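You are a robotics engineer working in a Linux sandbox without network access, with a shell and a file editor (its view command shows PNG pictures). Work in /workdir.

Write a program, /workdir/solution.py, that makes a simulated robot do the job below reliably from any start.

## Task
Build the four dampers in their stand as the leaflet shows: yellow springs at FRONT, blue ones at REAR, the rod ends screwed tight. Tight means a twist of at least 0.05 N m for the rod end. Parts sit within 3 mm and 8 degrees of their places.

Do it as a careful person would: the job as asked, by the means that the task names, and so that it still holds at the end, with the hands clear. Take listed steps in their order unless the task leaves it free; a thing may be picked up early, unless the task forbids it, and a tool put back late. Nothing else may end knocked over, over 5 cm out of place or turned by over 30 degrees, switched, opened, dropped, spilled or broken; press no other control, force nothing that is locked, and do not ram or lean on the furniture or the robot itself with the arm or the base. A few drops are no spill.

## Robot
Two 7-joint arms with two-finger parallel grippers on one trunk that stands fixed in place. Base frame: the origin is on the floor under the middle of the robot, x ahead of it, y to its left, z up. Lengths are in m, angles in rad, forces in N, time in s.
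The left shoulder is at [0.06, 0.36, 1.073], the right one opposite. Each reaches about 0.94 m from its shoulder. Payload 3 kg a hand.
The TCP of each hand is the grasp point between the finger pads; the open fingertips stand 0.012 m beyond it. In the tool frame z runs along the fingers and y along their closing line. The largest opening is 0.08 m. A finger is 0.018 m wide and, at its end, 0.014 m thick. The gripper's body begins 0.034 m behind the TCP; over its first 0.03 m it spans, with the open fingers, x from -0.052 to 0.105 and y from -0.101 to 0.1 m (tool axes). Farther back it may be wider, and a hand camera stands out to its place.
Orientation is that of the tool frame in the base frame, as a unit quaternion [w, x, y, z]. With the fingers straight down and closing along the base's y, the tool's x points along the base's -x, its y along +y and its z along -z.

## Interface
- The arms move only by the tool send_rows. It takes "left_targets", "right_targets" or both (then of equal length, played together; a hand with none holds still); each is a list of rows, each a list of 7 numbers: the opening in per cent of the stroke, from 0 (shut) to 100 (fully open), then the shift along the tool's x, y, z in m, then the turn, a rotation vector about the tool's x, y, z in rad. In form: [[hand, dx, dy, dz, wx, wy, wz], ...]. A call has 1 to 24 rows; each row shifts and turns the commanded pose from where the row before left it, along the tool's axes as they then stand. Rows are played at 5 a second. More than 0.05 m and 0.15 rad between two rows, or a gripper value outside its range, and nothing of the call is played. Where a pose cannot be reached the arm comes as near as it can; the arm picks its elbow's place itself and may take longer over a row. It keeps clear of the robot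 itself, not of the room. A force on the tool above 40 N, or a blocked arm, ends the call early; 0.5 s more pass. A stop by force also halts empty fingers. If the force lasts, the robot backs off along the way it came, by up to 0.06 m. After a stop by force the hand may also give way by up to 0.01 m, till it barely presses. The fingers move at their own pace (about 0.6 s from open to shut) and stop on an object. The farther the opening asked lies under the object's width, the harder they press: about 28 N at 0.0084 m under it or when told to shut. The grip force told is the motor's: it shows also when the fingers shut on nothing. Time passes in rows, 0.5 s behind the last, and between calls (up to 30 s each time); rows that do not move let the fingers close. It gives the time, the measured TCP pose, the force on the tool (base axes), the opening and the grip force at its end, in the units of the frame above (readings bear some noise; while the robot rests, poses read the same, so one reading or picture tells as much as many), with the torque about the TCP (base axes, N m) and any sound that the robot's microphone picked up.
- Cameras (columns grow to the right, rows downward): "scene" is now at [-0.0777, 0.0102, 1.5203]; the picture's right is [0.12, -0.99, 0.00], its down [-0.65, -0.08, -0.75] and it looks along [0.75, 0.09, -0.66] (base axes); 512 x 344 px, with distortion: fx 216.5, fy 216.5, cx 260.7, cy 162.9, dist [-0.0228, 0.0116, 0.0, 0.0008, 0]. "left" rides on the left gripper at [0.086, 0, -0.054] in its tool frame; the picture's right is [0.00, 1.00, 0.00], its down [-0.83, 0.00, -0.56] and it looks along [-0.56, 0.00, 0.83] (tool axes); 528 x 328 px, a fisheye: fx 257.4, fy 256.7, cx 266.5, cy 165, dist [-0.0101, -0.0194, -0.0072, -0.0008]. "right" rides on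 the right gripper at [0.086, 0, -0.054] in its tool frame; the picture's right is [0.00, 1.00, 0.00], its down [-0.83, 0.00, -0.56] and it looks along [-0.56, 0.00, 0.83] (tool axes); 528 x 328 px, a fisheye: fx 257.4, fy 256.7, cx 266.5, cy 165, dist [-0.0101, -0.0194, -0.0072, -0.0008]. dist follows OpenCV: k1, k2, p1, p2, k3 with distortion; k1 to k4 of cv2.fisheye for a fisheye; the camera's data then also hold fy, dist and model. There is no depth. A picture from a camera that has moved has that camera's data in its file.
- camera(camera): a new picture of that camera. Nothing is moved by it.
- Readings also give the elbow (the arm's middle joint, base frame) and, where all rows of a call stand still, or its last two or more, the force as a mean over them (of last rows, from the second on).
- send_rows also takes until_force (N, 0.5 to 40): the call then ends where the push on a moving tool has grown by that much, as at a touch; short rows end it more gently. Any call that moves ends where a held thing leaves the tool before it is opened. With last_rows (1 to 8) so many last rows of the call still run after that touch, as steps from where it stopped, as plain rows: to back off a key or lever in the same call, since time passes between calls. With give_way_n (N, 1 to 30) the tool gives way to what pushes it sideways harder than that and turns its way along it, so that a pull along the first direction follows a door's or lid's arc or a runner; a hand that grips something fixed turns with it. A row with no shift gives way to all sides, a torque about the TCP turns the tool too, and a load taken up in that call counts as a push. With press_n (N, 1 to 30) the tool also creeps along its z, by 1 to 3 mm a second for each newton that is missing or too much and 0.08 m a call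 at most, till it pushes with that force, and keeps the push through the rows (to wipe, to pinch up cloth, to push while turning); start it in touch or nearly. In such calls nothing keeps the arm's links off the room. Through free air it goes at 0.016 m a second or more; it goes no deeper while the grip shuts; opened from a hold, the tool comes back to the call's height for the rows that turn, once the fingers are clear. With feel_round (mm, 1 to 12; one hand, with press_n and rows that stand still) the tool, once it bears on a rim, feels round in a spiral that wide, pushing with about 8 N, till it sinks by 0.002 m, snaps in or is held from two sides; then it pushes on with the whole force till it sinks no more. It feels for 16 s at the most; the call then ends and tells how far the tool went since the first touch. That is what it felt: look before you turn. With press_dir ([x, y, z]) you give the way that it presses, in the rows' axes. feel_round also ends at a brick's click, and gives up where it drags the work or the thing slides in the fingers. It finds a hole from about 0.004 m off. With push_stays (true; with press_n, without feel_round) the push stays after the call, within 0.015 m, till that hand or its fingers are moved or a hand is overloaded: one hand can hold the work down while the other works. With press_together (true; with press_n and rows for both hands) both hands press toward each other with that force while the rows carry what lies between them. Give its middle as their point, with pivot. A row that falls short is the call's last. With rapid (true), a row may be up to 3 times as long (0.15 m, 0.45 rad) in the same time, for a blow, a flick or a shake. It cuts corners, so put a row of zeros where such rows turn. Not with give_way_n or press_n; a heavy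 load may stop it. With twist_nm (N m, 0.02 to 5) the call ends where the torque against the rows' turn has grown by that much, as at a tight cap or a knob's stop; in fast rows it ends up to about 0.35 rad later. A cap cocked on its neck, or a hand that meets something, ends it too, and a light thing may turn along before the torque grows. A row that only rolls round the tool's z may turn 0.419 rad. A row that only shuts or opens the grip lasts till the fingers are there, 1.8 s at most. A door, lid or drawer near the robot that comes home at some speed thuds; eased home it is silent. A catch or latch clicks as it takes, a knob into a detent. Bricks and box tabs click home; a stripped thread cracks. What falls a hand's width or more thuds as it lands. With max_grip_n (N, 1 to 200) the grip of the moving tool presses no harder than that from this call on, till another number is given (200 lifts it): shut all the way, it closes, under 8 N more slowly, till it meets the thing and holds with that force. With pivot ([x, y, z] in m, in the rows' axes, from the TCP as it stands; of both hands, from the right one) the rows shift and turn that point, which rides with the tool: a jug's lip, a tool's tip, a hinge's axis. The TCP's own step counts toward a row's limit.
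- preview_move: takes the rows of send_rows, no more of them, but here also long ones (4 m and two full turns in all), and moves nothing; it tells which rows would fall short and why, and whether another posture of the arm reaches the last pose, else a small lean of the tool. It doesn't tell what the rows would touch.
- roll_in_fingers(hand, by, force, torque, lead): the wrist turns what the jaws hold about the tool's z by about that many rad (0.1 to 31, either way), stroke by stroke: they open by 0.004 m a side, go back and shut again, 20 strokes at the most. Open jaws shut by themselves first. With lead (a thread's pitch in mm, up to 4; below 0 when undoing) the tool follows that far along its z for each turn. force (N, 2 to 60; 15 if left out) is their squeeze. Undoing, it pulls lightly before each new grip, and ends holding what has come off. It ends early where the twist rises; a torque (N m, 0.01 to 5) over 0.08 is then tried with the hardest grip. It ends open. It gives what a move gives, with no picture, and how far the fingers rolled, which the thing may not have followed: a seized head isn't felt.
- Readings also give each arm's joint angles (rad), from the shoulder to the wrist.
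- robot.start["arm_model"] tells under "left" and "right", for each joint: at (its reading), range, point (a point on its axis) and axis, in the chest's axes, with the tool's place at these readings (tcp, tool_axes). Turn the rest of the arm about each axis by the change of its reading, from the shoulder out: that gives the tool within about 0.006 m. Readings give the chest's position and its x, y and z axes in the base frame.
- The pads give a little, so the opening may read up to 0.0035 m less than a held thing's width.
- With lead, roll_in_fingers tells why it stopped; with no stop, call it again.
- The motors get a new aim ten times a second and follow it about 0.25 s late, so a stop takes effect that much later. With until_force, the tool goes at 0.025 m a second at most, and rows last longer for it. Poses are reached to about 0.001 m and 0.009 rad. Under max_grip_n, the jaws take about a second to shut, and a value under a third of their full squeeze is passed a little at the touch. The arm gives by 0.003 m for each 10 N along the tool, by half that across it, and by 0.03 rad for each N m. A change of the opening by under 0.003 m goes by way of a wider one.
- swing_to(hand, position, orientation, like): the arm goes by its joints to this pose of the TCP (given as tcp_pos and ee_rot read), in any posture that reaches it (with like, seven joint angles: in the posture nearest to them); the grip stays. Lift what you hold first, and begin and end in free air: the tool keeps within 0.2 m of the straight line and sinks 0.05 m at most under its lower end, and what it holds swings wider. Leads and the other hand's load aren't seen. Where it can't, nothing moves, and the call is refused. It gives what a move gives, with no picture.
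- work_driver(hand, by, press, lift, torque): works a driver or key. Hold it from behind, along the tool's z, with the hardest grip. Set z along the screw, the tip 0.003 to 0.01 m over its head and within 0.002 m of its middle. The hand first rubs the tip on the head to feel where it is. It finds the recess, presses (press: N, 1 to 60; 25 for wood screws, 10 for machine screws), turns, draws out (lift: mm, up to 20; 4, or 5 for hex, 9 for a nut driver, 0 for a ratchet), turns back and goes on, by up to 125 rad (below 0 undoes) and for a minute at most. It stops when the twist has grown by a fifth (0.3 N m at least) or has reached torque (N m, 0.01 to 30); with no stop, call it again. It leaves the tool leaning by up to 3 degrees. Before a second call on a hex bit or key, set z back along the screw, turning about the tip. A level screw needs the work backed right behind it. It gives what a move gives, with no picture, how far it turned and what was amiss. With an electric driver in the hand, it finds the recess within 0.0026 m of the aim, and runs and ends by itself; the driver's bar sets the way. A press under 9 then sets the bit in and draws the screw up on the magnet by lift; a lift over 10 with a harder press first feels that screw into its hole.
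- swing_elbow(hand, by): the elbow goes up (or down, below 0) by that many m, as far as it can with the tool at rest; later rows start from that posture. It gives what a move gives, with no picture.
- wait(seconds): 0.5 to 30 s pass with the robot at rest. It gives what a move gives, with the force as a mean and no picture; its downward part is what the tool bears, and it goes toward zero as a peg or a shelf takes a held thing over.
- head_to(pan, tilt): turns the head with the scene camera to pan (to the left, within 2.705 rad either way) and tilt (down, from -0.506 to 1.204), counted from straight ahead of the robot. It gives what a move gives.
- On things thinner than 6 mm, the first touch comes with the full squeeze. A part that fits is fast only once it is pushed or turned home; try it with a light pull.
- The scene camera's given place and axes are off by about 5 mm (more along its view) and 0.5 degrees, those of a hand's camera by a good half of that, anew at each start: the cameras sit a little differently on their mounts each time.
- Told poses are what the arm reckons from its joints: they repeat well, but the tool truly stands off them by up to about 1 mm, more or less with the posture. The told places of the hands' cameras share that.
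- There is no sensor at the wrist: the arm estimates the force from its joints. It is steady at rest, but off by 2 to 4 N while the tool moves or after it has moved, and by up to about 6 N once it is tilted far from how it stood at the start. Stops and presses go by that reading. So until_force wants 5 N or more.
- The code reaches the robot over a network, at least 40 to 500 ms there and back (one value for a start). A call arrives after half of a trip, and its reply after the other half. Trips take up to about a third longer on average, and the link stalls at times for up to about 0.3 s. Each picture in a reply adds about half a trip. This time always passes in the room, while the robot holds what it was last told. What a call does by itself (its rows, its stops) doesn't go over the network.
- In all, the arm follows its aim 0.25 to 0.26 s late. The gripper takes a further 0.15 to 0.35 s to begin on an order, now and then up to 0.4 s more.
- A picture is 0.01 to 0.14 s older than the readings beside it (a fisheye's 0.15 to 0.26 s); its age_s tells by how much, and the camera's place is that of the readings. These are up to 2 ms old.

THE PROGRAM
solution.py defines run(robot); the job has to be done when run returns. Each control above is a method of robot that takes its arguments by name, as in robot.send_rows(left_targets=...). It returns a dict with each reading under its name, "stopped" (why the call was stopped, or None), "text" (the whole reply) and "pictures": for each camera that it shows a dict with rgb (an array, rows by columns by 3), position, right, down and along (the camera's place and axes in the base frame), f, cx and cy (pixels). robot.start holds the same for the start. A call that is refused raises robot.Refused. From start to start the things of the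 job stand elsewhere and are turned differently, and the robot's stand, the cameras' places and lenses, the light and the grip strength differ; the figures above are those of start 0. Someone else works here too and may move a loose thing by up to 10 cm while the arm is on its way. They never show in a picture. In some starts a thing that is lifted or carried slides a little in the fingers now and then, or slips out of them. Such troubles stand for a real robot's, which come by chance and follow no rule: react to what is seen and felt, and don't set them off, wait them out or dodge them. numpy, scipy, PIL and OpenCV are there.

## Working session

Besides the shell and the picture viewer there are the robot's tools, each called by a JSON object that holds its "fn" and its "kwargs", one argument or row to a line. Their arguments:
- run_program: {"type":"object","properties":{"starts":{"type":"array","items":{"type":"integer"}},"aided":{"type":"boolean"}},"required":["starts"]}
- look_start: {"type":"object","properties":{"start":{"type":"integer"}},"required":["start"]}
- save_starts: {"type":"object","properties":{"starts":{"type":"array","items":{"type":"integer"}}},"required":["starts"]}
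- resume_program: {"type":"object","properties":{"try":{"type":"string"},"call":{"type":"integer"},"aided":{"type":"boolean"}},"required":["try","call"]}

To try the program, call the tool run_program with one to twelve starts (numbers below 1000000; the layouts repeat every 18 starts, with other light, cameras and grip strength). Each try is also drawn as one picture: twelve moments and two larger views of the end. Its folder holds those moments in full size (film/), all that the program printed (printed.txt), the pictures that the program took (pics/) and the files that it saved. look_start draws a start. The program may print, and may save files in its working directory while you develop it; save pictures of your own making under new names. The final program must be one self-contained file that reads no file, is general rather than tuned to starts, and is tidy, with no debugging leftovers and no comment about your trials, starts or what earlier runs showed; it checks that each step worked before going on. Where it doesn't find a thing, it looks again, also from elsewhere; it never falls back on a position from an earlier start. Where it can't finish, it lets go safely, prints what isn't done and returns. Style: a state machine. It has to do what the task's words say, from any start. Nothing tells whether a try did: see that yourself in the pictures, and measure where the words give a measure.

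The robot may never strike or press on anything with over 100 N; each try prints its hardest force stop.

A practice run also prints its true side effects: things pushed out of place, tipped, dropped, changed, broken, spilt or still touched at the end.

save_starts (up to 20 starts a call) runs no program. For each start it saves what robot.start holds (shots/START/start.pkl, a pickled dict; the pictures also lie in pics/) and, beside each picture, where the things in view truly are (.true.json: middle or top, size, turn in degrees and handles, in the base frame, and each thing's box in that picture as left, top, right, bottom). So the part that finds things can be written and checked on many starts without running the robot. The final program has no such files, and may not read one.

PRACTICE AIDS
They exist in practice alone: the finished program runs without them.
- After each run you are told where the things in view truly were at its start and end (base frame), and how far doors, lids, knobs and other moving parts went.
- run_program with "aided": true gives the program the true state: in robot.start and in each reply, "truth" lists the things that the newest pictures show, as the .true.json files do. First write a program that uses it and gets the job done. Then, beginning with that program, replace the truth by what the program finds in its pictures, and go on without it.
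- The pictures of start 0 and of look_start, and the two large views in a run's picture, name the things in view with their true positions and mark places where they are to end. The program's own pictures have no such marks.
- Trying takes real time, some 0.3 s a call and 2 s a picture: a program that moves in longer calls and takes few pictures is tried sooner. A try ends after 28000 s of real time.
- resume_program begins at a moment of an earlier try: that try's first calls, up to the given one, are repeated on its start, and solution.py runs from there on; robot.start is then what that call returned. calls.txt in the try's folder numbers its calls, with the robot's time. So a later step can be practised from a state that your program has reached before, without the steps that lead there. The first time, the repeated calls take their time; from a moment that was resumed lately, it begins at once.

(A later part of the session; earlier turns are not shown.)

```bash
cd /workdir && cat src/p0.py src/c0.py src/p3.py; sed -n 286,308p src/p4.py
```

```text
"""Builds four dampers in their stand: bodies, springs, cups, then rod ends screwed tight.

Lengths are in m, angles in rad, forces in N; positions are in the robot's base frame.
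"""
from collections import Counter, namedtuple
from copy import copy
from itertools import combinations, product, takewhile

import cv2
import numpy as np
from scipy.spatial.distance import cdist
from scipy.spatial.transform import Rotation

MM = 0.001
UP = np.array([0.0, 0.0, 1.0])
HANDS = ("left", "right")
SIDE = {"left": 1.0, "right": -1.0}
OTHER = {"left": "right", "right": "left"}


def turn(vector):
    return Rotation.from_rotvec(vector).as_matrix()


def turn_vector(matrix):
    return Rotation.from_matrix(matrix).as_rotvec()


def unit(vector):
    return vector / (np.linalg.norm(vector, axis=-1, keepdims=True) + 1e-12)


def heading(angle):
    return np.array([np.cos(angle), np.sin(angle), 0.0])


def wrap(angle, period=2 * np.pi):
    return (angle + period / 2) % period - period / 2


def tool_axes(yaw=0.0, pitch=0.0):
    """Fingers down, the camera facing along yaw; pitch tips the fingers forward."""
    return turn(UP * yaw) @ turn([0.0, -pitch, 0.0]) @ np.diag([-1.0, 1.0, -1.0])


def middles(low, high, count):
    """The middles of about count equal pieces of a range."""
    count = max(int(count), 1)
    return low + (np.arange(count) + 0.5) * (high - low) / count


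def tipped(direction):
    """The shortest turn from straight up to this direction."""
    return turn(unit(np.cross(UP, direction)) * np.arccos(np.clip(unit(direction)[2], -1, 1)))


# ---------------------------------------------------------------- the robot, the bench and the parts

STROKE = 0.08
WRIST_MIDDLE = 0.785
CAMERA_PLACE = np.array([0.086, 0.0, -0.054])
CAMERA_AXES = np.array([[0.0, 1.0, 0.0], [-0.829, 0.0, -0.559], [-0.559, 0.0, 0.829]]).T

BENCH_MIDDLE = np.array([0.735, 0.035, 0.74])
BENCH_HALF = np.array([0.185, 0.52])
CARRY_HEIGHT = BENCH_MIDDLE[2] + 0.19
MEETING_PLACE = BENCH_MIDDLE + [-0.085, 0.0, 0.23]
GRID_STEP = 0.002
TILE = 13

SOCKET_PITCH = 0.056
TRAY_PITCH = 0.044
TRAY_HEIGHT = 0.012
TRAY_RIM = np.array([0.028, 0.024, 0.0])  # how far a tray reaches round a peg
STAND_HEIGHT = 0.02
BLOCK_HALF = np.array([0.012, 0.014, 0.0065])
LUG_HALF = np.array([0.005, 0.0025, 0.001])
PLATE_HALF = np.array([0.0415, 0.1245, 0.002])
# How far a fit may change the stand's x, y, z and yaw, and the camera's place and axes.
STAND_AND_MOUNT = [0.02, 0.02, 0.0003, 0.1] + [0.003] * 3 + [0.006] * 3
STAND_ONLY = [0.002, 0.002, 0.0003, 0.005] + [0.00001] * 6

BLACK, WHITE, ORANGE, YELLOW, BLUE, METAL, WHITE_WALL = range(7)

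# shape: cylinders as height of the middle, radius, half length (mm), axis (1 is y, 2 is z) and colour.
# tray, seat: the foot's height over the stand's top. entry: how far the part slides down to its seat.
# grip, low_grip: the TCP's height over the foot, for a hand that puts the part on and one that passes it on.
# jaws: open, on the part, asked for. match: the least for a find. fallen: its leans at rest after a fall.
Kind = namedtuple("Kind", "shape hand tray seat entry grip low_grip jaws match fallen")
KINDS = {
    "body": Kind([(25.2, 12.6, 2.5, 2, ORANGE), (5.5, 5.5, 3.5, 1, BLACK), (16, 10.6, 4.7, 2, BLACK),
                  (44, 8.6, 16.5, 2, METAL), (64.3, 5.4, 3.9, 2, BLACK), (82, 1.8, 14, 2, WHITE)],
                 "left", -0.015, -0.011, 0.011, 0.066, 0.04, (0.028, 0.017, 0.009), 0.48, (1.4, 1.72)),
    "yellow spring": Kind([(26, 11.8, 25.2, 2, YELLOW)],
                          "left", -0.008, 0.018, 0.068, 0.041, 0.014, (0.034, 0.0235, 0.018), 0.55, (1.57, 0)),
    "blue spring": Kind([(26, 11.8, 25.2, 2, BLUE)],
                        "left", -0.008, 0.018, 0.068, 0.041, 0.014, (0.034, 0.0235, 0.018), 0.55, (1.57, 0)),
    "cup": Kind([(7.45, 12.5, 3.05, 2, WHITE), (11.7, 5.8, 1.5, 2, WHITE)],
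                "right", -0.008, 0.066, 0.02, 0.014, 0.003, (0.034, 0.025, 0.019), 0.76, (0, 1.57, 3.14)),
    "rod end": Kind([(6.7, 4.4, 6.7, 2, BLACK), (18.9, 6.1, 3.05, 1, BLACK)],
                    "right", -0.008, 0.083, 0.003, 0.016, -0.002, (0.022, 0.0088, 0.0), 0.62, (1.6, 0)),
}
# Between the fingers a cup's top lies in shadow; its wall stands out.
HELD_CUP = [(7.3, 12.5, 2.8, 2, WHITE_WALL)]

# The leaflet's stages, each a list of steps. Sockets count from the FRONT end of the stand.
STAGES = [[("body", socket) for socket in (3, 2, 1, 0)],
          [("yellow spring", 1), ("yellow spring", 0), ("blue spring", 3), ("blue spring", 2)],
          [("cup", socket) for socket in range(4)],
          [("rod end", socket) for socket in range(4)],
          [("tightening", socket) for socket in (3, 2, 1, 0)],
          [("inspection", socket) for socket in range(4)]]
STEPS = sum(STAGES, [])
PATIENCE = 10  # setbacks at one step
WORST_COST, DETOUR_COST = 100, 30  # of a grasp

THREAD_LEAD = 0.0007 / (2 * np.pi)
THREAD_TRAVEL = 0.004
EYE_DIAGONAL = 0.0145
RUNNING_GAP, TIGHTENING_GAP = 0.0112, 0.0087
SNUG, TIGHT = 0.028, 0.075  # N m


# ---------------------------------------------------------------- the arms

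class Trouble(Exception):
    """A step did not work."""


class Arm:
    """One arm. Rows count from the commanded pose, so that pose is tracked here as aim and axes."""

    def __init__(self, robot, hand):
        self.robot, self.hand, self.reply = robot, hand, robot.start
        self.aim, self.axes = self.pose()
        self.opening = min(self.width(), STROKE)
        self.shoulder = np.add(robot.start["chest position"], [0.06, 0.36 * SIDE[hand], 0.0])
        self.mount = np.zeros(6)

    def read(self, name):
        return self.reply[f"{self.hand}_{name}"]

    def pose(self):
        return np.array(self.read("tcp_pos")), Rotation.from_quat(np.roll(self.read("ee_rot"), -1)).as_matrix()

    def width(self):
        return self.read("gripper_width")

    def holds(self, grasp):
        return self.opening + 0.001 < self.width() < grasp.opening - 0.005 and self.read("grasp_force") > 3

    def look(self):
        return View(self.robot.camera(camera=self.hand)["pictures"][self.hand], self.mount, self.width())

    def azimuth(self, place):
        return np.arctan2(place[1] - self.shoulder[1], place[0] - self.shoulder[0])

    def middle_yaw(self, place):
        """The tool's yaw at which the wrist is in the middle of its range."""
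        return self.azimuth(place) - WRIST_MIDDLE * SIDE[self.hand]

    def slack(self, place, axes):
        """How much of the arm's length is to spare at this pose."""
        wrist = (place - self.shoulder) @ axes - [0.0, 0.0, 0.207]
        return 0.7194 - np.hypot(np.hypot(*wrist[:2]) - 0.088, wrist[2])

    def yaw_of(self, place, axes):
        """The yaw of these tool axes, counted within the wrist's range."""
        middle = self.middle_yaw(place)
        return middle + wrap(np.arctan2(-axes[0, 1] - axes[1, 0], axes[1, 1] - axes[0, 0]) - middle)

    def play(self, rows, **options):
        """Plays rows of shift and turn; tells whether they ran to their end."""
        for first in range(0, len(rows), 24):
            batch = np.round(rows[first:first + 24], 4)
            targets = [[float(100 * self.opening / STROKE), *row] for row in batch.tolist()]
            self.reply = self.robot.send_rows(**{f"{self.hand}_targets": targets}, **options)
            if self.reply["stopped"]:
                self.aim, self.axes = self.pose()
                return False
            for row in batch:
                self.aim, self.axes = self.aim + self.axes @ row[:3], self.axes @ turn(row[3:])
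        return True

    def attitude(self, place, axes):
        """Tool axes as a tilt about the base's x and y, and a yaw."""
        return turn_vector(tipped(-axes[:, 2])) + UP * self.yaw_of(place, axes)

    def turning(self, place, axes, count):
        """The tool's axes at count steps from the aim to a pose, by the way round that the wrist can take."""
        attitudes = np.linspace(self.attitude(self.aim, self.axes), self.attitude(place, axes), count + 1)
        return [turn([x, y, 0]) @ tool_axes(yaw) for x, y, yaw in attitudes]

    def push(self, place, axes=None, step=0.002, swing=0.05, **options):
        """Aims straight at a pose, whatever the hand touches; tells whether nothing stopped it."""
        axes = self.axes if axes is None else axes
        shift, spin = place - self.aim, self.attitude(place, axes) - self.attitude(self.aim, self.axes)
        count = int(max(np.linalg.norm(shift) / step, np.linalg.norm(spin) / swing)) + 1
        way = self.turning(place, axes, count)
        rows = [np.r_[shift @ now / count, turn_vector(now.T @ then)] for now, then in zip(way, way[1:])]
        return self.play(rows + [np.zeros(6)], **options)

    def move(self, place, axes=None, step=0.035, swing=0.12, **options):
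        """Goes straight to a pose through free air and checks that it got there."""
        axes = self.axes if axes is None else axes
        for _ in range(3):
            blocked = not self.push(place, axes, step, swing, **options) and "held thing" not in self.reply["stopped"]
            reached, reached_axes = self.pose()
            if np.linalg.norm(self.read("contact_force")) < 8:
                # The arm follows in small steps: only a miss beyond these is wholly an error of the tracking.
                self.aim = reached - 0.7 * np.clip(reached - self.aim, -0.0007, 0.0007)
                self.axes = reached_axes @ turn(-0.7 * np.clip(turn_vector(self.axes.T @ reached_axes), -0.006, 0.006))
            else:
                blocked = True
            if np.linalg.norm(reached - place) < 0.005 and np.linalg.norm(turn_vector(axes.T @ reached_axes)) < 0.05:
                return
            if blocked:
                break
        raise Trouble(f"the {self.hand} hand did not get to {np.round(place, 3)}")

    def settle(self, place, axes=None, step=0.01):
        """Moves to a pose as exactly as the arm can."""
        for _ in range(3):
            self.move(place, axes, step)
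            if np.abs(self.pose()[0] - place).max() < 0.0006:
                break

    def rise(self):
        if self.aim[2] < CARRY_HEIGHT - 0.005:
            self.move(np.r_[self.aim[:2], CARRY_HEIGHT], step=0.012)

    def travel(self, place, axes):
        """Goes to a pose over the top of everything on the bench."""
        self.rise()
        self.move(np.r_[place[:2], max(place[2], CARRY_HEIGHT)], axes)
        if place[2] < CARRY_HEIGHT:
            self.move(place, axes, step=0.015)

    def park(self):
        """Goes aside, and puts the elbow back into its first posture."""
        place, axes = np.array([0.5, 0.45 * SIDE[self.hand], 1.0]), tool_axes(0, 0.1)
        if np.linalg.norm(self.aim - place) < 0.01:
            return
        self.travel(place, axes)
        self.reply = self.robot.swing_to(hand=self.hand, position=place.tolist(),
                                         orientation=np.roll(Rotation.from_matrix(axes).as_quat(), 1).tolist(),
                                         like=list(self.robot.start[f"{self.hand}_joint angles"]))
        self.aim, self.axes = self.pose()

    def lower(self, place):
        """Lowers what is held until it rests, about at this place. Tells how much higher that is."""
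        for depth in (0.001, 0.002, 0.003, 0.004, 0.005):
            free = self.push(place - UP * depth, step=0.004, until_force=14)
            if not free or self.pose()[0][2] - self.aim[2] > 0.0016:
                break
        return self.pose()[0][2] - place[2]

    def roll(self, angle):
        """Turns the tool about its z; tells how far it got."""
        before, count = self.yaw_of(self.aim, self.axes), int(abs(angle) / 0.25) + 1
        self.play([[0, 0, 0, 0, 0, angle / count]] * count)
        return before - self.yaw_of(self.aim, self.axes)

    def set_jaws(self, opening):
        self.opening = opening
        for _ in range(2):
            if self.play([np.zeros(6)] * 8):
                break

    def set_gap(self, gap):
        """Sets the jaws like a spanner. Jaws that stop short of their order would clamp at the first touch."""
        for attempt in range(8):
            self.set_jaws(gap + 0.006 + 0.001 * attempt)
            self.set_jaws(gap + 0.0003 * (attempt % 3))
            if gap - 0.0006 < self.width() < self.opening:
                break

    def twist(self):
        """The torque on an eye that prises the jaws apart."""
        width = min(self.width(), EYE_DIAGONAL)
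        lever = np.sqrt(EYE_DIAGONAL ** 2 - width ** 2) + 0.2 * width
        return self.read("grasp_force") * lever if width > self.opening else 0.0


# ---------------------------------------------------------------- planning a grasp

class Grasp(namedtuple("Grasp", "cost hand part goal place axes opening")):
    """Takes a part to a goal. place and axes are the hand's pose in the part's own frame."""

    def hand_at(self, part):
        return part.foot + part.axes @ self.place, part.axes @ self.axes


def cheapest(grasps):
    return min(grasps, key=lambda grasp: grasp.cost)


def hand_boxes(opening):
    """The hand's shape in the tool frame, as rows of x from, to; |y| from, to; z from, to."""
    half = opening / 2
    return np.array([
        [-0.022, 0.022, 0, 0.102, -0.1, -0.034], [-0.052, -0.028, 0, 0.016, -0.083, -0.043],
        [0.07, 0.105, 0, 0.022, -0.08, -0.046], [0, 0.09, 0, 0.015, -0.11, -0.065],
        [-0.05, 0.05, 0, 0.05, -0.27, -0.1], [-0.012, 0.012, half, half + 0.026, -0.034, -0.018],
        [-0.011, 0.011, half, half + 0.02, -0.018, -0.01], [-0.009, 0.009, half, half + 0.014, -0.01, 0.012]])


def hand_hull(place, axes, opening):
    """Points all over a hand at this pose."""
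    shares = shifts_within((0.5, 0.5, 0.5), 1 / 6) + 0.5
    points = np.concatenate([box[::2] + shares * (box[1::2] - box[::2]) for box in hand_boxes(opening)])
    return place + np.r_[points, points * [1, -1, 1]] @ axes.T


def clearance(place, axes, opening, points):
    """The least distance, up to a centimetre, between the hand at this pose and the points or the bench."""
    boxes = hand_boxes(opening)
    up = np.array([axes[2, 0], -abs(axes[2, 1]), axes[2, 2]])
    least = place[2] + np.minimum(boxes[:, ::2] * up, boxes[:, 1::2] * up).sum(1).min() - BENCH_MIDDLE[2] + 0.003
    local = (points - place) @ axes
    local = local[local[:, 2] < 0.022]
    local[:, 1] = np.abs(local[:, 1])
    gaps = np.maximum(boxes[:, None, ::2] - local, local - boxes[:, None, 1::2])
    distances = np.linalg.norm(np.maximum(gaps, 0), axis=-1) + np.minimum(gaps.max(-1), 0)
    return distances.min(initial=min(least, 0.01))


def pose_cost(arm, place, axes, opening, obstacles):
    """How bad a pose of the hand is."""
    slack = min(arm.slack(place, axes), arm.slack(np.r_[place[:2], CARRY_HEIGHT], axes))
    yaw, tilt = arm.yaw_of(place, axes), np.arccos(np.clip(-axes[2, 2], -1, 1))
    sideways = abs(axes[:, 2] @ heading(arm.azimuth(place) + np.pi / 2))
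    if slack < 0.012 or abs(yaw - arm.middle_yaw(place)) > 2.65 - sideways:
        return np.inf
    gap = clearance(place, axes, opening, obstacles)
    return (max(0.005 - gap, 0) * 1000 + max(0.001 - gap, 0) * 20000 + max(0.025 - slack, 0) * 100
            + 0.3 * yaw ** 2 + tilt + tilt ** 2 + 8 * sideways ** 2)


def fingertip_depth(pitch):
    return 0.012 * np.cos(pitch) + 0.009 * abs(np.sin(pitch))


def top_grips(part, offered=False):
    """The ways to hold a part from its top, each as cost, place, axes and opening."""
    kind = KINDS[part.kind]
    count = 36 if part.kind != "rod end" else 4 if offered else 2
    for lift, pitch, k in product((0, 0.005) if offered else (0,), np.arange(0, 0.51, 0.1), range(count)):
        place = part.at(kind.grip + lift + fingertip_depth(pitch) - fingertip_depth(0))
        yield 600 * lift, place, part.axes @ tool_axes(2 * np.pi * k / count, pitch), kind.jaws[0]


def fallen_grips(part, height, most_pitch, skew=0.0):
    """The ways to take up a fallen part at this height on its axis. Jaws that close askew turn it."""
    floor, spot = max(part.hull()[:, 2].min(), BENCH_MIDDLE[2]), part.at(height)
    usual, thickness, _ = KINDS[part.kind].jaws
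    yaws = part.bearing() + np.array([0, np.pi]) if part.lies() else middles(0, 2 * np.pi, 12)
    lifts = (0, 0.007) if part.length > 0.03 else (0,)
    across, along = np.cos(skew), abs(np.sin(skew))
    span = min((thickness + 0.018 * along) / across, thickness * across + part.length * along)
    for yaw, pitch, lift in product(yaws, np.arange(-most_pitch, most_pitch + 0.01, 0.1), lifts):
        place = np.r_[spot[:2], max(spot[2], floor + 0.0015 + lift + fingertip_depth(pitch))]
        yield 400 * lift, place, tool_axes(yaw + skew, pitch), np.clip(usual + span - thickness, usual, STROKE)


def skew_cost(part, skew, obstacles):
    """How bad it is if closing jaws swing a fallen part round: it must not shove a tray."""
    walls = obstacles[obstacles[:, 2] > part.hull()[:, 2].min() + 0.004, :2]
    swung = part.turned(turn(UP * (skew if abs(skew) < 1.2 else 0.0)), part.length / 2)
    before, after = (np.mean(cdist(pose.hull()[:, :2], walls).min(1) < 0.007) for pose in (part, swung))
    return 3 * abs(skew) + 200 * max(after - before, 0)


def rate_grips(arm, part, grips, obstacles):
    """The grips as grasps that have no goal yet, the best first."""
    return sorted((Grasp(cost + pose_cost(arm, place, axes, opening, obstacles), arm.hand, part, None,
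                         (place - part.foot) @ part.axes, part.axes.T @ axes, opening)
                   for cost, place, axes, opening in grips), key=lambda grasp: grasp.cost)


def plan_grasp(arm, part, grips, goals, obstacles, giver=None):
    """The grip that leaves the hand most room, both at the part (and a hand that gives it) and at a goal."""
    grasps, known = rate_grips(arm, part, grips, obstacles if giver is None else giver), {}
    best = grasps[0]._replace(cost=np.inf)
    for grasp, goal in product(grasps, goals):
        if grasp.cost >= min(best.cost, WORST_COST):
            break
        place, axes = grasp.hand_at(goal)
        key = tuple(np.round(np.r_[place, axes.ravel(), grasp.opening], 3))
        if key not in known:
            known[key] = pose_cost(arm, place, axes, grasp.opening, obstacles)
        best = cheapest([best, grasp._replace(cost=grasp.cost + known[key], goal=goal)])
    return best


        spot = spots[(cdist(spots, obstacles).min(1).clip(0, 0.07) + 0.1 * spots[:, 0]).argmax()]
        skews = [0, -0.3, 0.3, -0.6, 0.6, -0.9, 0.9] + [-1.57, 1.57] * (part.kind != "body")
        for arm, skew in product(self.arms.values(), skews if part.lies() else [0]):
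            goals = [part.turned(turn(UP * (yaw - skew - part.bearing()))) for yaw in (-0.7, 0, 0.7)]
            goals = [goal.posed(goal.foot + spot - goal.at(middle)) for goal in goals]
            plan = plan_grasp(arm, part, fallen_grips(part, 0.95 * middle, 0.7, skew), goals, obstacles)
            plans.append(plan._replace(cost=plan.cost + skew_cost(part, skew, obstacles)))
        return cheapest(plans)

    def plan_for_stray(self, part):
        """Gives a grasp for a part outside its tray, and the state that follows the pick."""
        if part.stands():
            return self.plan_to_seat(part), self.carry_part
        direct, detour = self.plan_to_pass(part), self.plan_to_shift(part)
        if min(detour.cost + DETOUR_COST, WORST_COST) < direct.cost:
            return detour, self.lay_aside
        return direct, self.hold_out

    # ------------------------------------------------------------ states: finding things

    def find_stand(self):
        """Measures the stand with one arm, and with it the mount of that arm's camera."""
        arm = self.use("left" if "right" in self.stand else "right")
```

```bash
cd /workdir && cat src/p1.py src/p2.py
```

```text
# ---------------------------------------------------------------- pictures

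def colour_maps(image):
    """For each of the parts' colours, a picture of how much each pixel is like it."""
    light = image.mean(-1) / (image.mean() + 10)
    red, green, blue = np.moveaxis(image / (image.sum(-1, keepdims=True) + 30), -1, 0)
    tints = (red - green - 0.05, green - blue - np.abs(red - green) - 0.03, blue - green - 0.06)
    return [-light, light, *(np.clip(6 * tint, 0, 1) for tint in tints), light, light]


class View:
    """A fisheye picture of a hand camera. mount corrects the camera's told place and axes."""

    def __init__(self, picture, mount, opening):
        self.image = cv2.GaussianBlur(np.asarray(picture["rgb"], np.float32), (0, 0), 0.6)
        left, _, right = np.linalg.svd(np.array([picture[k] for k in ("right", "down", "along")]).T)
        self.told_axes = left @ right
        self.told_place = np.array(picture["position"], float)
        self.focal = np.array([picture["f"], picture["fy"]])
        self.centre = np.array([picture["cx"], picture["cy"]])
        self.lens = np.r_[np.array(picture["dist"])[::-1], 1.0]
        self.opening = opening
        self.remount(mount)
        self.maps = colour_maps(self.image)
        self.hidden = np.zeros(self.image.shape[:2], np.uint8)

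    def remount(self, mount):
        self.mount = mount
        self.place = self.told_place + self.told_axes @ mount[:3]
        self.axes = self.told_axes @ turn(mount[3:])

    def project(self, points):
        local = (points - self.place) @ self.axes
        aside = np.hypot(local[..., 0], local[..., 1]) + 1e-12
        angle = np.arctan2(aside, local[..., 2])
        bent = angle * np.polyval(self.lens, np.minimum(angle, 1.25) ** 2)
        return local[..., :2] * (bent / aside)[..., None] * self.focal + self.centre

    def hide(self, points):
        """Blinds the view to the patch that these points cover."""
        cv2.fillConvexPoly(self.hidden, cv2.convexHull(self.project(points).round().astype(np.int32)), 1)

    def sees(self, points):
        """Whether the points are in the picture, and neither hidden nor behind a finger."""
        pixel = self.project(points)
        size = np.array(self.image.shape[1::-1])
        framed = ((pixel > 3) & (pixel < size - 4)).all(-1)
        framed &= self.hidden.T[tuple(np.moveaxis(np.clip(pixel + 0.5, 0, size - 1).astype(int), -1, 0))] == 0
        framed &= np.linalg.norm((pixel - self.centre) / self.focal, axis=-1) < 0.98
        ray = (points - self.place) @ self.told_axes @ CAMERA_AXES.T
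        eye = CAMERA_PLACE + CAMERA_AXES @ self.told_axes.T @ (self.place - self.told_place)
        for face in (0.0095, -0.0095):
            share = (face - eye[0]) / np.minimum(ray[..., 0], -1e-6)
            across = np.abs(eye[1] + share * ray[..., 1]) - self.opening / 2
            depth = eye[2] + share * ray[..., 2]
            framed &= ~((share < 1) & (depth < 0.014) & (across > -0.001)
                        & (across < 0.017 + np.maximum(-depth, 0)))
        return framed

    def sample(self, pixels, colours, method=cv2.INTER_LINEAR):
        """The colour maps at an array of pixels; colours is one colour, or one for each row."""
        colours = np.broadcast_to(colours, len(pixels))
        values = np.zeros(pixels.shape[:2], np.float32)
        for colour in np.unique(colours):
            values[colours == colour] = cv2.remap(self.maps[colour], pixels[colours == colour].astype(np.float32),
                                                  None, method, borderMode=cv2.BORDER_REPLICATE)
        return values

    def edge_pixels(self, points, tangents, outward):
        """Where edge points lie in the picture, and the outward normals there."""
        pixel = self.project(points)
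        along = self.project(points + 1e-4 * tangents) - pixel
        normal = unit(np.c_[-along[:, 1], along[:, 0]])
        normal[((self.project(points + 1e-4 * outward) - pixel) * normal).sum(1) < 0] *= -1
        return pixel, normal

    def find_edges(self, points, tangents, outward, colours, reach):
        """Looks across the expected edges for the end of their colours. Gives pixels, normals and weights."""
        pixel, normal = self.edge_pixels(points, tangents, outward)
        offsets = np.arange(-reach - 1, reach + 1.01, 0.25)
        line = self.sample(pixel[:, None] + offsets[:, None] * normal[:, None], colours, cv2.INTER_CUBIC)
        coils = np.isin(colours, (YELLOW, BLUE))  # the gaps between a spring's coils are filled
        line[coils] = np.maximum.accumulate(cv2.dilate(line * coils[:, None], np.ones((5, 1)))[coils, ::-1], 1)[:, ::-1]
        slope = line[:, :-4] - line[:, 4:]
        slope[colours == METAL] = np.abs(slope[colours == METAL])
        before, middle, after = slope[:, :-2], slope[:, 1:-1], slope[:, 2:]
        peaks = middle * ((middle >= before) & (middle >= after))
        best = np.arange(len(pixel)), peaks.argmax(1)
        bend = np.minimum(before[best] - 2 * middle[best] + after[best], -1e-9)
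        shift = offsets[3:-3][best[1]] + np.clip((before[best] - after[best]) / bend / 8, -0.25, 0.25)
        weight = self.sees(points) * (peaks[best] > 0.025) * np.minimum(peaks[best] / 0.1, 1)
        return pixel + shift[:, None] * normal, normal, weight


def improve(misses, guess, prior, spread, tolerance):
    """Robust least squares on misses(x), in pixels, with a normal prior on x."""
    for _ in range(2):
        now = misses(guess)
        slopes = np.array([(misses(guess + step) - now) / 1e-5 for step in 1e-5 * np.eye(len(guess))]).T
        change = np.zeros(len(guess))
        for _ in range(6):
            weight = 4 / (1 + ((now + slopes @ change) / tolerance) ** 2)
            change = np.linalg.solve(slopes.T * weight @ slopes + np.diag(spread ** -2.0),
                                     (prior - guess) / spread ** 2 - slopes.T @ (weight * now))
        guess = guess + change
    return guess


def table_grid(centre, half, step):
    xs, ys = (np.arange(c - h, c + h + step / 2, step) for c, h in zip(centre, half))
    return np.stack(np.meshgrid(xs, ys, [centre[2]], indexing="ij"), -1)[:, :, 0]


def blobs(views, grid, colour, size):
    """Where on a level grid the views agree on a patch of this colour, about size wide."""
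    cells = round(size / GRID_STEP) | 1
    around = cv2.getStructuringElement(cv2.MORPH_ELLIPSE, (2 * cells + 1,) * 2)
    total, count = np.zeros(grid.shape[:2], np.float32), np.zeros(grid.shape[:2], np.float32)
    for view in views:
        likeness = cv2.blur(view.sample(view.project(grid), colour), (2, 2))
        seen = cv2.erode(view.sees(grid).astype(np.uint8), np.ones((cells, cells)))
        standing_out = np.minimum(cv2.morphologyEx(likeness, cv2.MORPH_TOPHAT, around) / 0.4, 1)
        total += seen * cv2.GaussianBlur(standing_out, (0, 0), cells / 3)
        count += seen
    return total / np.maximum(count, 1.3)


# ---------------------------------------------------------------- the stand

def spot_stand(views):
    """Finds a row of four dark blocks on a lighter plate. Gives [x, y, z, yaw], or None."""
    grid = table_grid(BENCH_MIDDLE + UP * (STAND_HEIGHT - 0.004), BENCH_HALF, GRID_STEP)
    dark = blobs(views, grid, BLACK, 0.022)
    best, found = 0.2, None
    for yaw in np.arange(-0.8, 0.801, 0.02):
        row = np.array([cv2.warpAffine(dark, np.c_[np.eye(2), k * SOCKET_PITCH / GRID_STEP * heading(-yaw)[:2]],
                                       dark.shape[::-1]) for k in np.arange(-2, 2.1, 0.5)])
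        score = (row[1::2] - np.maximum(row[:-1:2], row[2::2])).min(0)
        if score.max() > best:
            best = score.max()
            found = np.r_[grid.reshape(-1, 3)[score.argmax(), :2], BENCH_MIDDLE[2] + STAND_HEIGHT, yaw]
    return found


def box_outline(eye, centre, half, step, flat=False):
    """Rows of point, tangent and outward direction along a box's outline as seen from eye."""
    rows = []
    for axis, (a, b) in enumerate(((1, 2), (0, 2), (0, 1))):
        for sign_a, sign_b in ((-1, -1), (-1, 1), (1, -1), (1, 1)):
            faces = sign_a * (eye - centre)[a] > half[a], sign_b * (eye - centre)[b] > half[b]
            if faces[0] == faces[1] or flat and not (b == 2 and faces[1]):
                continue
            out = sign_a * np.eye(3)[a] + sign_b * np.eye(3)[b]
            for share in np.linspace(-0.8, 0.8, max(2, int(2 * half[axis] / step))):
                rows.append([centre + (out + share * np.eye(3)[axis]) * half, np.eye(3)[axis], out])
    return rows


def fit_stand(views, guess, spread):
    """Fits the stand and the camera's mount to edges. Gives both and the share of edges that fit."""
    prior = np.r_[guess, views[0].mount, np.zeros(6 * len(views))]
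    reaches = (12, 9, 6, 4, 2, 1.5) if spread[0] > 0.005 else (4, 2, 1.5)
    spread = np.r_[spread, np.tile(np.array(spread[4:]) / 10, len(views))]

    def placed(x, k, points):
        views[k].remount(x[4:10] + x[10 + 6 * k:16 + 6 * k])
        return points @ turn(UP * x[3]).T + x[:3]

    def misses(x):
        return np.concatenate([((views[k].project(placed(x, k, points)) - pixel) * normal).sum(1) * weight
                               for k, (points, pixel, normal, weight) in enumerate(edges)])

    x = prior
    for reach in reaches:
        edges, expected = [], 0
        for k, view in enumerate(views):
            axes = turn(UP * x[3])
            eye = (view.place - x[:3]) @ axes
            blocks = [row for j in range(4) for row in box_outline(
                eye, np.array([0, (1.5 - j) * SOCKET_PITCH, -BLOCK_HALF[2]]), BLOCK_HALF, 0.003)]
            plate = box_outline(eye, -UP * (2 * BLOCK_HALF[2] + PLATE_HALF[2]), PLATE_HALF, 0.006, flat=True)
            points, tangents, outward = np.swapaxes(blocks + plate, 0, 1)
            pixel, normal, weight = view.find_edges(placed(x, k, points), tangents @ axes.T, outward @ axes.T,
                                                    np.array([BLACK] * len(blocks) + [METAL] * len(plate)), reach)
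            edges.append([values[weight > 0] for values in (points, pixel, normal, weight)])
            expected += view.sees(placed(x, k, points)).sum()
        x = improve(misses, x, prior, spread, reach / 5)
    fitting = np.abs(misses(x)) < 0.6 * np.concatenate([edge[3] for edge in edges])
    return x[:4], x[4:10], fitting.sum() / max(expected, 1)


# ---------------------------------------------------------------- the parts

class Part:
    """A part of some kind with its foot at a place. Its z runs from foot to top, its y across the flats."""

    def __init__(self, kind, foot, axes=np.eye(3), shape=None):
        self.kind, self.foot, self.axes, self.match = kind, foot, axes, 0.0
        self.shape = np.array(shape or KINDS[kind].shape) * [MM, MM, MM, 1, 1]
        self.length = max(z + (half if axis == 2 else radius) for z, radius, half, axis, _ in self.shape)

    def posed(self, foot, axes=None, match=None):
        """The same part elsewhere."""
        part = copy(self)
        part.foot, part.axes, part.match = foot, self.axes if axes is None else axes, match or self.match
        return part

    def turned(self, rotation, height=0.0):
        """The same part, turned about the point at this height on its axis."""
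        return self.posed(self.at(height) - height * rotation @ self.axes[:, 2], rotation @ self.axes)

    def hull(self, margin=0.0):
        """Points all over the part."""
        ring = np.array([heading(angle) for angle in middles(0, 2 * np.pi, 8)]) @ self.axes.T
        return np.concatenate([self.at(z + rise) + (radius + margin) * ring for z, radius, half, axis, _ in self.shape
                               for rise in np.linspace(-1, 1, 2 + int(half / 0.004)) * (half if axis == 2 else radius)])

    def at(self, height):
        return self.foot + height * self.axes[:, 2]

    def lean(self):
        return np.arccos(np.clip(self.axes[2, 2], -1, 1))

    def stands(self):
        return self.lean() < 0.8

    def lies(self):
        return 0.8 <= self.lean() < 2.4

    def bearing(self):
        """Where the top of a lying part points."""
        return np.arctan2(self.axes[1, 2], self.axes[0, 2])

    def spins(self, count, sweep=2 * np.pi):
        """The part at count turns about its own axis."""
        return [self.turned(turn(self.axes[:, 2] * sweep * k / count)) for k in range(count)]

    def yaw(self):
        return np.arctan2(self.axes[1, 0], self.axes[0, 0])

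    def crossed(self, points, eye, beyond=False):
        """For each cylinder, whether it meets the lines of sight before the points, or beyond them."""
        start, ray = (points - self.foot) @ self.axes, (eye - points) @ self.axes * (-1 if beyond else 1) + 1e-12
        hits = []
        for z, radius, half, axis, _ in self.shape:
            axis, place = int(axis), start - z * UP
            flat, course = np.delete(place, axis, 1), np.delete(ray, axis, 1)
            speed = (course ** 2).sum(1)
            nearest = -(flat * course).sum(1) / speed
            chord = np.sqrt(np.maximum(nearest ** 2 - ((flat ** 2).sum(1) - radius ** 2) / speed, 0))
            middle, span = -place[:, axis] / ray[:, axis], np.abs(half / ray[:, axis])
            hits.append(np.maximum(np.maximum(nearest - chord, middle - span), 0)
                        < np.minimum(nearest + chord, middle + span))
        return np.array(hits)

    def outline(self, eye, step=0.0015):
        """Points, tangents, outward directions and colours along the outline as seen from eye."""
        pieces = []
        for z, radius, half, axis, colour in self.shape:
            centre, along = self.at(z), self.axes[:, int(axis)]
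            height = (eye - centre) @ along
            toward = eye - centre - height * along
            graze = np.arccos(min(radius / np.linalg.norm(toward), 1))
            plane = unit(np.array([toward, np.cross(along, toward)]))
            for sign in (-1, 1):
                rise = middles(-half, half, 2 * half / step)[:, None] * along
                out = np.array([np.cos(graze), sign * np.sin(graze)]) @ plane
                pieces.append(np.broadcast_arrays(centre + radius * out + rise, along, out, colour))
                far = sign * height > half and colour != WHITE_WALL
                arc = (graze, 2 * np.pi - graze) if far else (-graze, graze)
                angles = middles(*arc, (arc[1] - arc[0]) * radius / step)
                out = np.c_[np.cos(angles), np.sin(angles)] @ plane
                pieces.append(np.broadcast_arrays(centre + radius * out + sign * half * along,
                                                  np.cross(along, out), out + sign * along, colour))
        points, tangents, outward, colours = np.concatenate(pieces, 1)
        beside = points + 0.0003 * outward
        alike = (self.shape[:, 4:] == colours[:, 0]) & (colours[:, 0] != WHITE_WALL)
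        shown = ~(self.crossed(beside, eye) | self.crossed(beside, eye, beyond=True) & alike).any(0)
        return points[shown], tangents[shown], outward[shown], colours[shown, 0].astype(int)


class Underside(Part):
    """A body as seen from below, where the square foot of its lug stands out against the room."""

    def __init__(self, body):
        super().__init__("body", body.foot, body.axes, KINDS["body"].shape[0:3:2])

    def outline(self, eye, step=0.0015):
        rows = box_outline((eye - self.foot) @ self.axes, UP * LUG_HALF[2], LUG_HALF, step / 4)
        points, tangents, outward = np.swapaxes(rows, 0, 1) @ self.axes.T
        shown = ~self.crossed(self.foot + points, eye, beyond=True).any(0)
        lug = self.foot + points[shown], tangents[shown], outward[shown], np.full(shown.sum(), BLACK)
        return [np.concatenate(pair) for pair in zip(super().outline(eye, step), lug)]


def outline_match(views, part, shifts):
    """For each shift of the part, how much of its outline the views show, from 0 to 1."""
    total, seen = np.zeros(len(shifts)), 0.0
    for view in views:
        points, tangents, outward, colours = part.outline(view.place, 0.0025)
        pixel, normal = view.edge_pixels(points, tangents, outward)
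        middle = part.at(part.length / 2)
        pixels = pixel[:, None] + view.project(middle + shifts) - view.project(middle)
        inner, outer = (view.sample(pixels + side * normal[:, None], colours) for side in (-1.8, 1.8))
        coils = np.isin(colours, (YELLOW, BLUE))
        for side in (inner, outer) if coils.any() else ():
            side[coils] = cv2.dilate(side[coils], np.ones((3, 1)))
        contrast = np.tanh((inner - outer) / 0.15)
        contrast[colours == METAL] **= 2
        shown = view.sees(points)
        total += shown @ contrast / len(points)
        seen += shown.mean()
    return total / max(seen, min(0.6 * len(views), 1.5))


def best_match(views, parts, shifts):
    """The best of these parts at the best of these shifts."""
    matches = np.array([outline_match(views, part, shifts) for part in parts])
    which, where = np.unravel_index(matches.argmax(), matches.shape)
    return parts[which].posed(parts[which].foot + shifts[where], match=matches.max())


def fit_part(views, part, spread, frame=np.eye(3), pivot=0.0):
    """Fits a part to edges. spread says how far it may shift and turn in frame, about a height on its axis."""
    centre = part.at(pivot)

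    def moved(x, points):
        return centre + frame @ x[:3] + (points - centre) @ turn(frame @ x[3:]).T

    def misses(x):
        return np.concatenate([((view.project(moved(x, points)) - pixel) * normal).sum(1) * weight
                               for view, points, pixel, normal, weight in edges]) / 2

    x, found = np.zeros(6), part
    for reach in (4, 3, 2, 1.5):
        edges = []
        for view in views:
            outline = found.outline(view.place)
            points = part.foot + (outline[0] - found.foot) @ found.axes @ part.axes.T
            edges.append((view, points, *view.find_edges(*outline, reach)))
        x = improve(misses, x, np.zeros(6), np.maximum(spread, 1e-6), reach / 8)
        found = part.posed(moved(x, part.foot), turn(frame @ x[3:]) @ part.axes)
    found.match = outline_match(views, found, np.zeros((1, 3)))[0]
    return found


def shifts_within(half, step, frame=np.eye(3)):
    """A grid of shifts that fills a box."""
    ticks = [np.arange(-round(h / step), round(h / step) + 1) * step for h in half]
    return np.stack(np.meshgrid(*ticks, indexing="ij"), -1).reshape(-1, 3) @ frame.T


def resting_poses(kind, floor, leans):
    """The ways in which a part can rest on a level floor with these leans."""
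    poses = []
    for lean in leans:
        part = Part(kind, np.zeros(3), turn([lean, 0, 0]))
        if lean:
            part.foot[2] = -part.hull()[:, 2].min()
        yaws = middles(0, 2 * np.pi, 16 + 330 * part.length if part.lies() else 3 if kind == "rod end" else 1)
        poses += [part.posed(part.foot + UP * floor, turn(UP * yaw) @ part.axes) for yaw in yaws]
    return poses


def spot_parts(views, poses, centre, half):
    """Searches a patch of table for parts that rest like one of the poses. Gives them, the clearest first."""
    height, radius, _, _, colour = poses[0].shape[0]
    grid = table_grid(np.r_[centre[:2], poses[0].at(height)[2]], half, GRID_STEP)
    strength = cv2.dilate(blobs(views, grid, int(colour), max(2 * radius, 0.013)), np.ones((TILE, TILE)))
    tiles = (slice(TILE // 2, None, TILE),) * 2
    found = []
    for spot in grid[tiles][strength[tiles] > 0.15]:
        guesses = [pose.posed(pose.foot + (spot - pose.at(height)) * [1, 1, 0]) for pose in poses]
        guess = best_match(views, guesses, shifts_within(np.array([1, 1, 0]) * TILE * GRID_STEP / 2, 0.0013))
        if guess.match > 0.65 * KINDS[guess.kind].match:
            found.append(fit_part(views, guess, np.array([0.003, 0.003, 0.0007, 0.005, 0.005, 0.3]), pivot=height))
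    found.sort(key=lambda part: -part.match)
    return [part for k, part in enumerate(found)
            if all(np.linalg.norm(part.at(height) - other.at(height)) > 0.02 for other in found[:k])]


def measure_stray(views, guess):
    """Measures a part that was spotted outside its tray, from closer views."""
    middle = guess.length / 2
    tips = (-0.3, -0.15, 0, 0.15, 0.3) if guess.lies() else (0,)
    poses = [guess.turned(turn(UP * yaw) @ turn(guess.axes[:, 0] * tip), middle)
             for yaw in np.arange(-0.3, 0.31, 0.1) for tip in tips]
    poses += [pose.turned(turn(UP * np.pi), middle) for pose in poses]
    part = best_match(views, poses, shifts_within((0.008, 0.008, 0.007), 0.001) + UP * 0.003)
    tip = 0.1 if guess.lies() else 0.005
    part = fit_part(views, part, np.array([0.002, 0.002, 0.002, tip, tip, 0.1]), pivot=middle)
    return best_match(views, part.spins(18, np.pi), np.zeros((1, 3)))


def measure_lug(view, body):
    """Gives a body turned about its axis as a view from below shows its lug."""
    found = best_match([view], Underside(body).spins(24, np.pi), shifts_within((0.001, 0.002, 0.003), 0.0005))
    found = fit_part([view], found, np.array([0.001, 0.001, 0.001, 0.03, 0.03, 0.3]), body.axes)
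    seen = found.axes[:, 0] @ body.axes
    return body.turned(turn(body.axes[:, 2] * np.arctan2(seen[1], seen[0])))


def find_on_damper(views, seat, hinge):
    """Looks for a part on a damper that may lean about a hinge, from its seat up to where it goes on."""
    entry, middle = KINDS[seat.kind].entry, seat.length / 2
    poses = [pose.turned(turn(lean), hinge[2] - seat.foot[2]) for lean in shifts_within((0.35, 0.35, 0), 0.07)
             for pose in seat.spins(3 if seat.kind == "rod end" else 1, np.pi)]
    part = best_match(views, poses, shifts_within((0.0036, 0.0036, entry / 2 + 0.005), 0.0012) + UP * entry / 2)
    return fit_part(views, part, np.array([0.002, 0.002, 0.002, 0.03, 0.03, 0.1]), pivot=middle)


def tray_row(parts):
    """Those of the parts that stand in one row of a tray, turned along it."""
    parts = [part for part in parts if part.match > KINDS[part.kind].match]
    rows = [parts[:1]]
    for first, last in combinations(parts, 2):
        step = TRAY_PITCH * unit(last.foot - first.foot)
        count = round(np.linalg.norm(last.foot - first.foot) / TRAY_PITCH)
        if count <= 3:
            rows.append([part for k in range(count + 1) for part in parts
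                         if np.linalg.norm(part.foot - first.foot - k * step) < 0.004])
    row = max(rows, key=lambda members: sum(part.match for part in members))
    if len(row) < 2:
        return row
    along = row[-1].foot - row[0].foot
    return [part.posed(part.foot, turn(UP * np.arctan2(along[1], along[0]))) for part in row]
```

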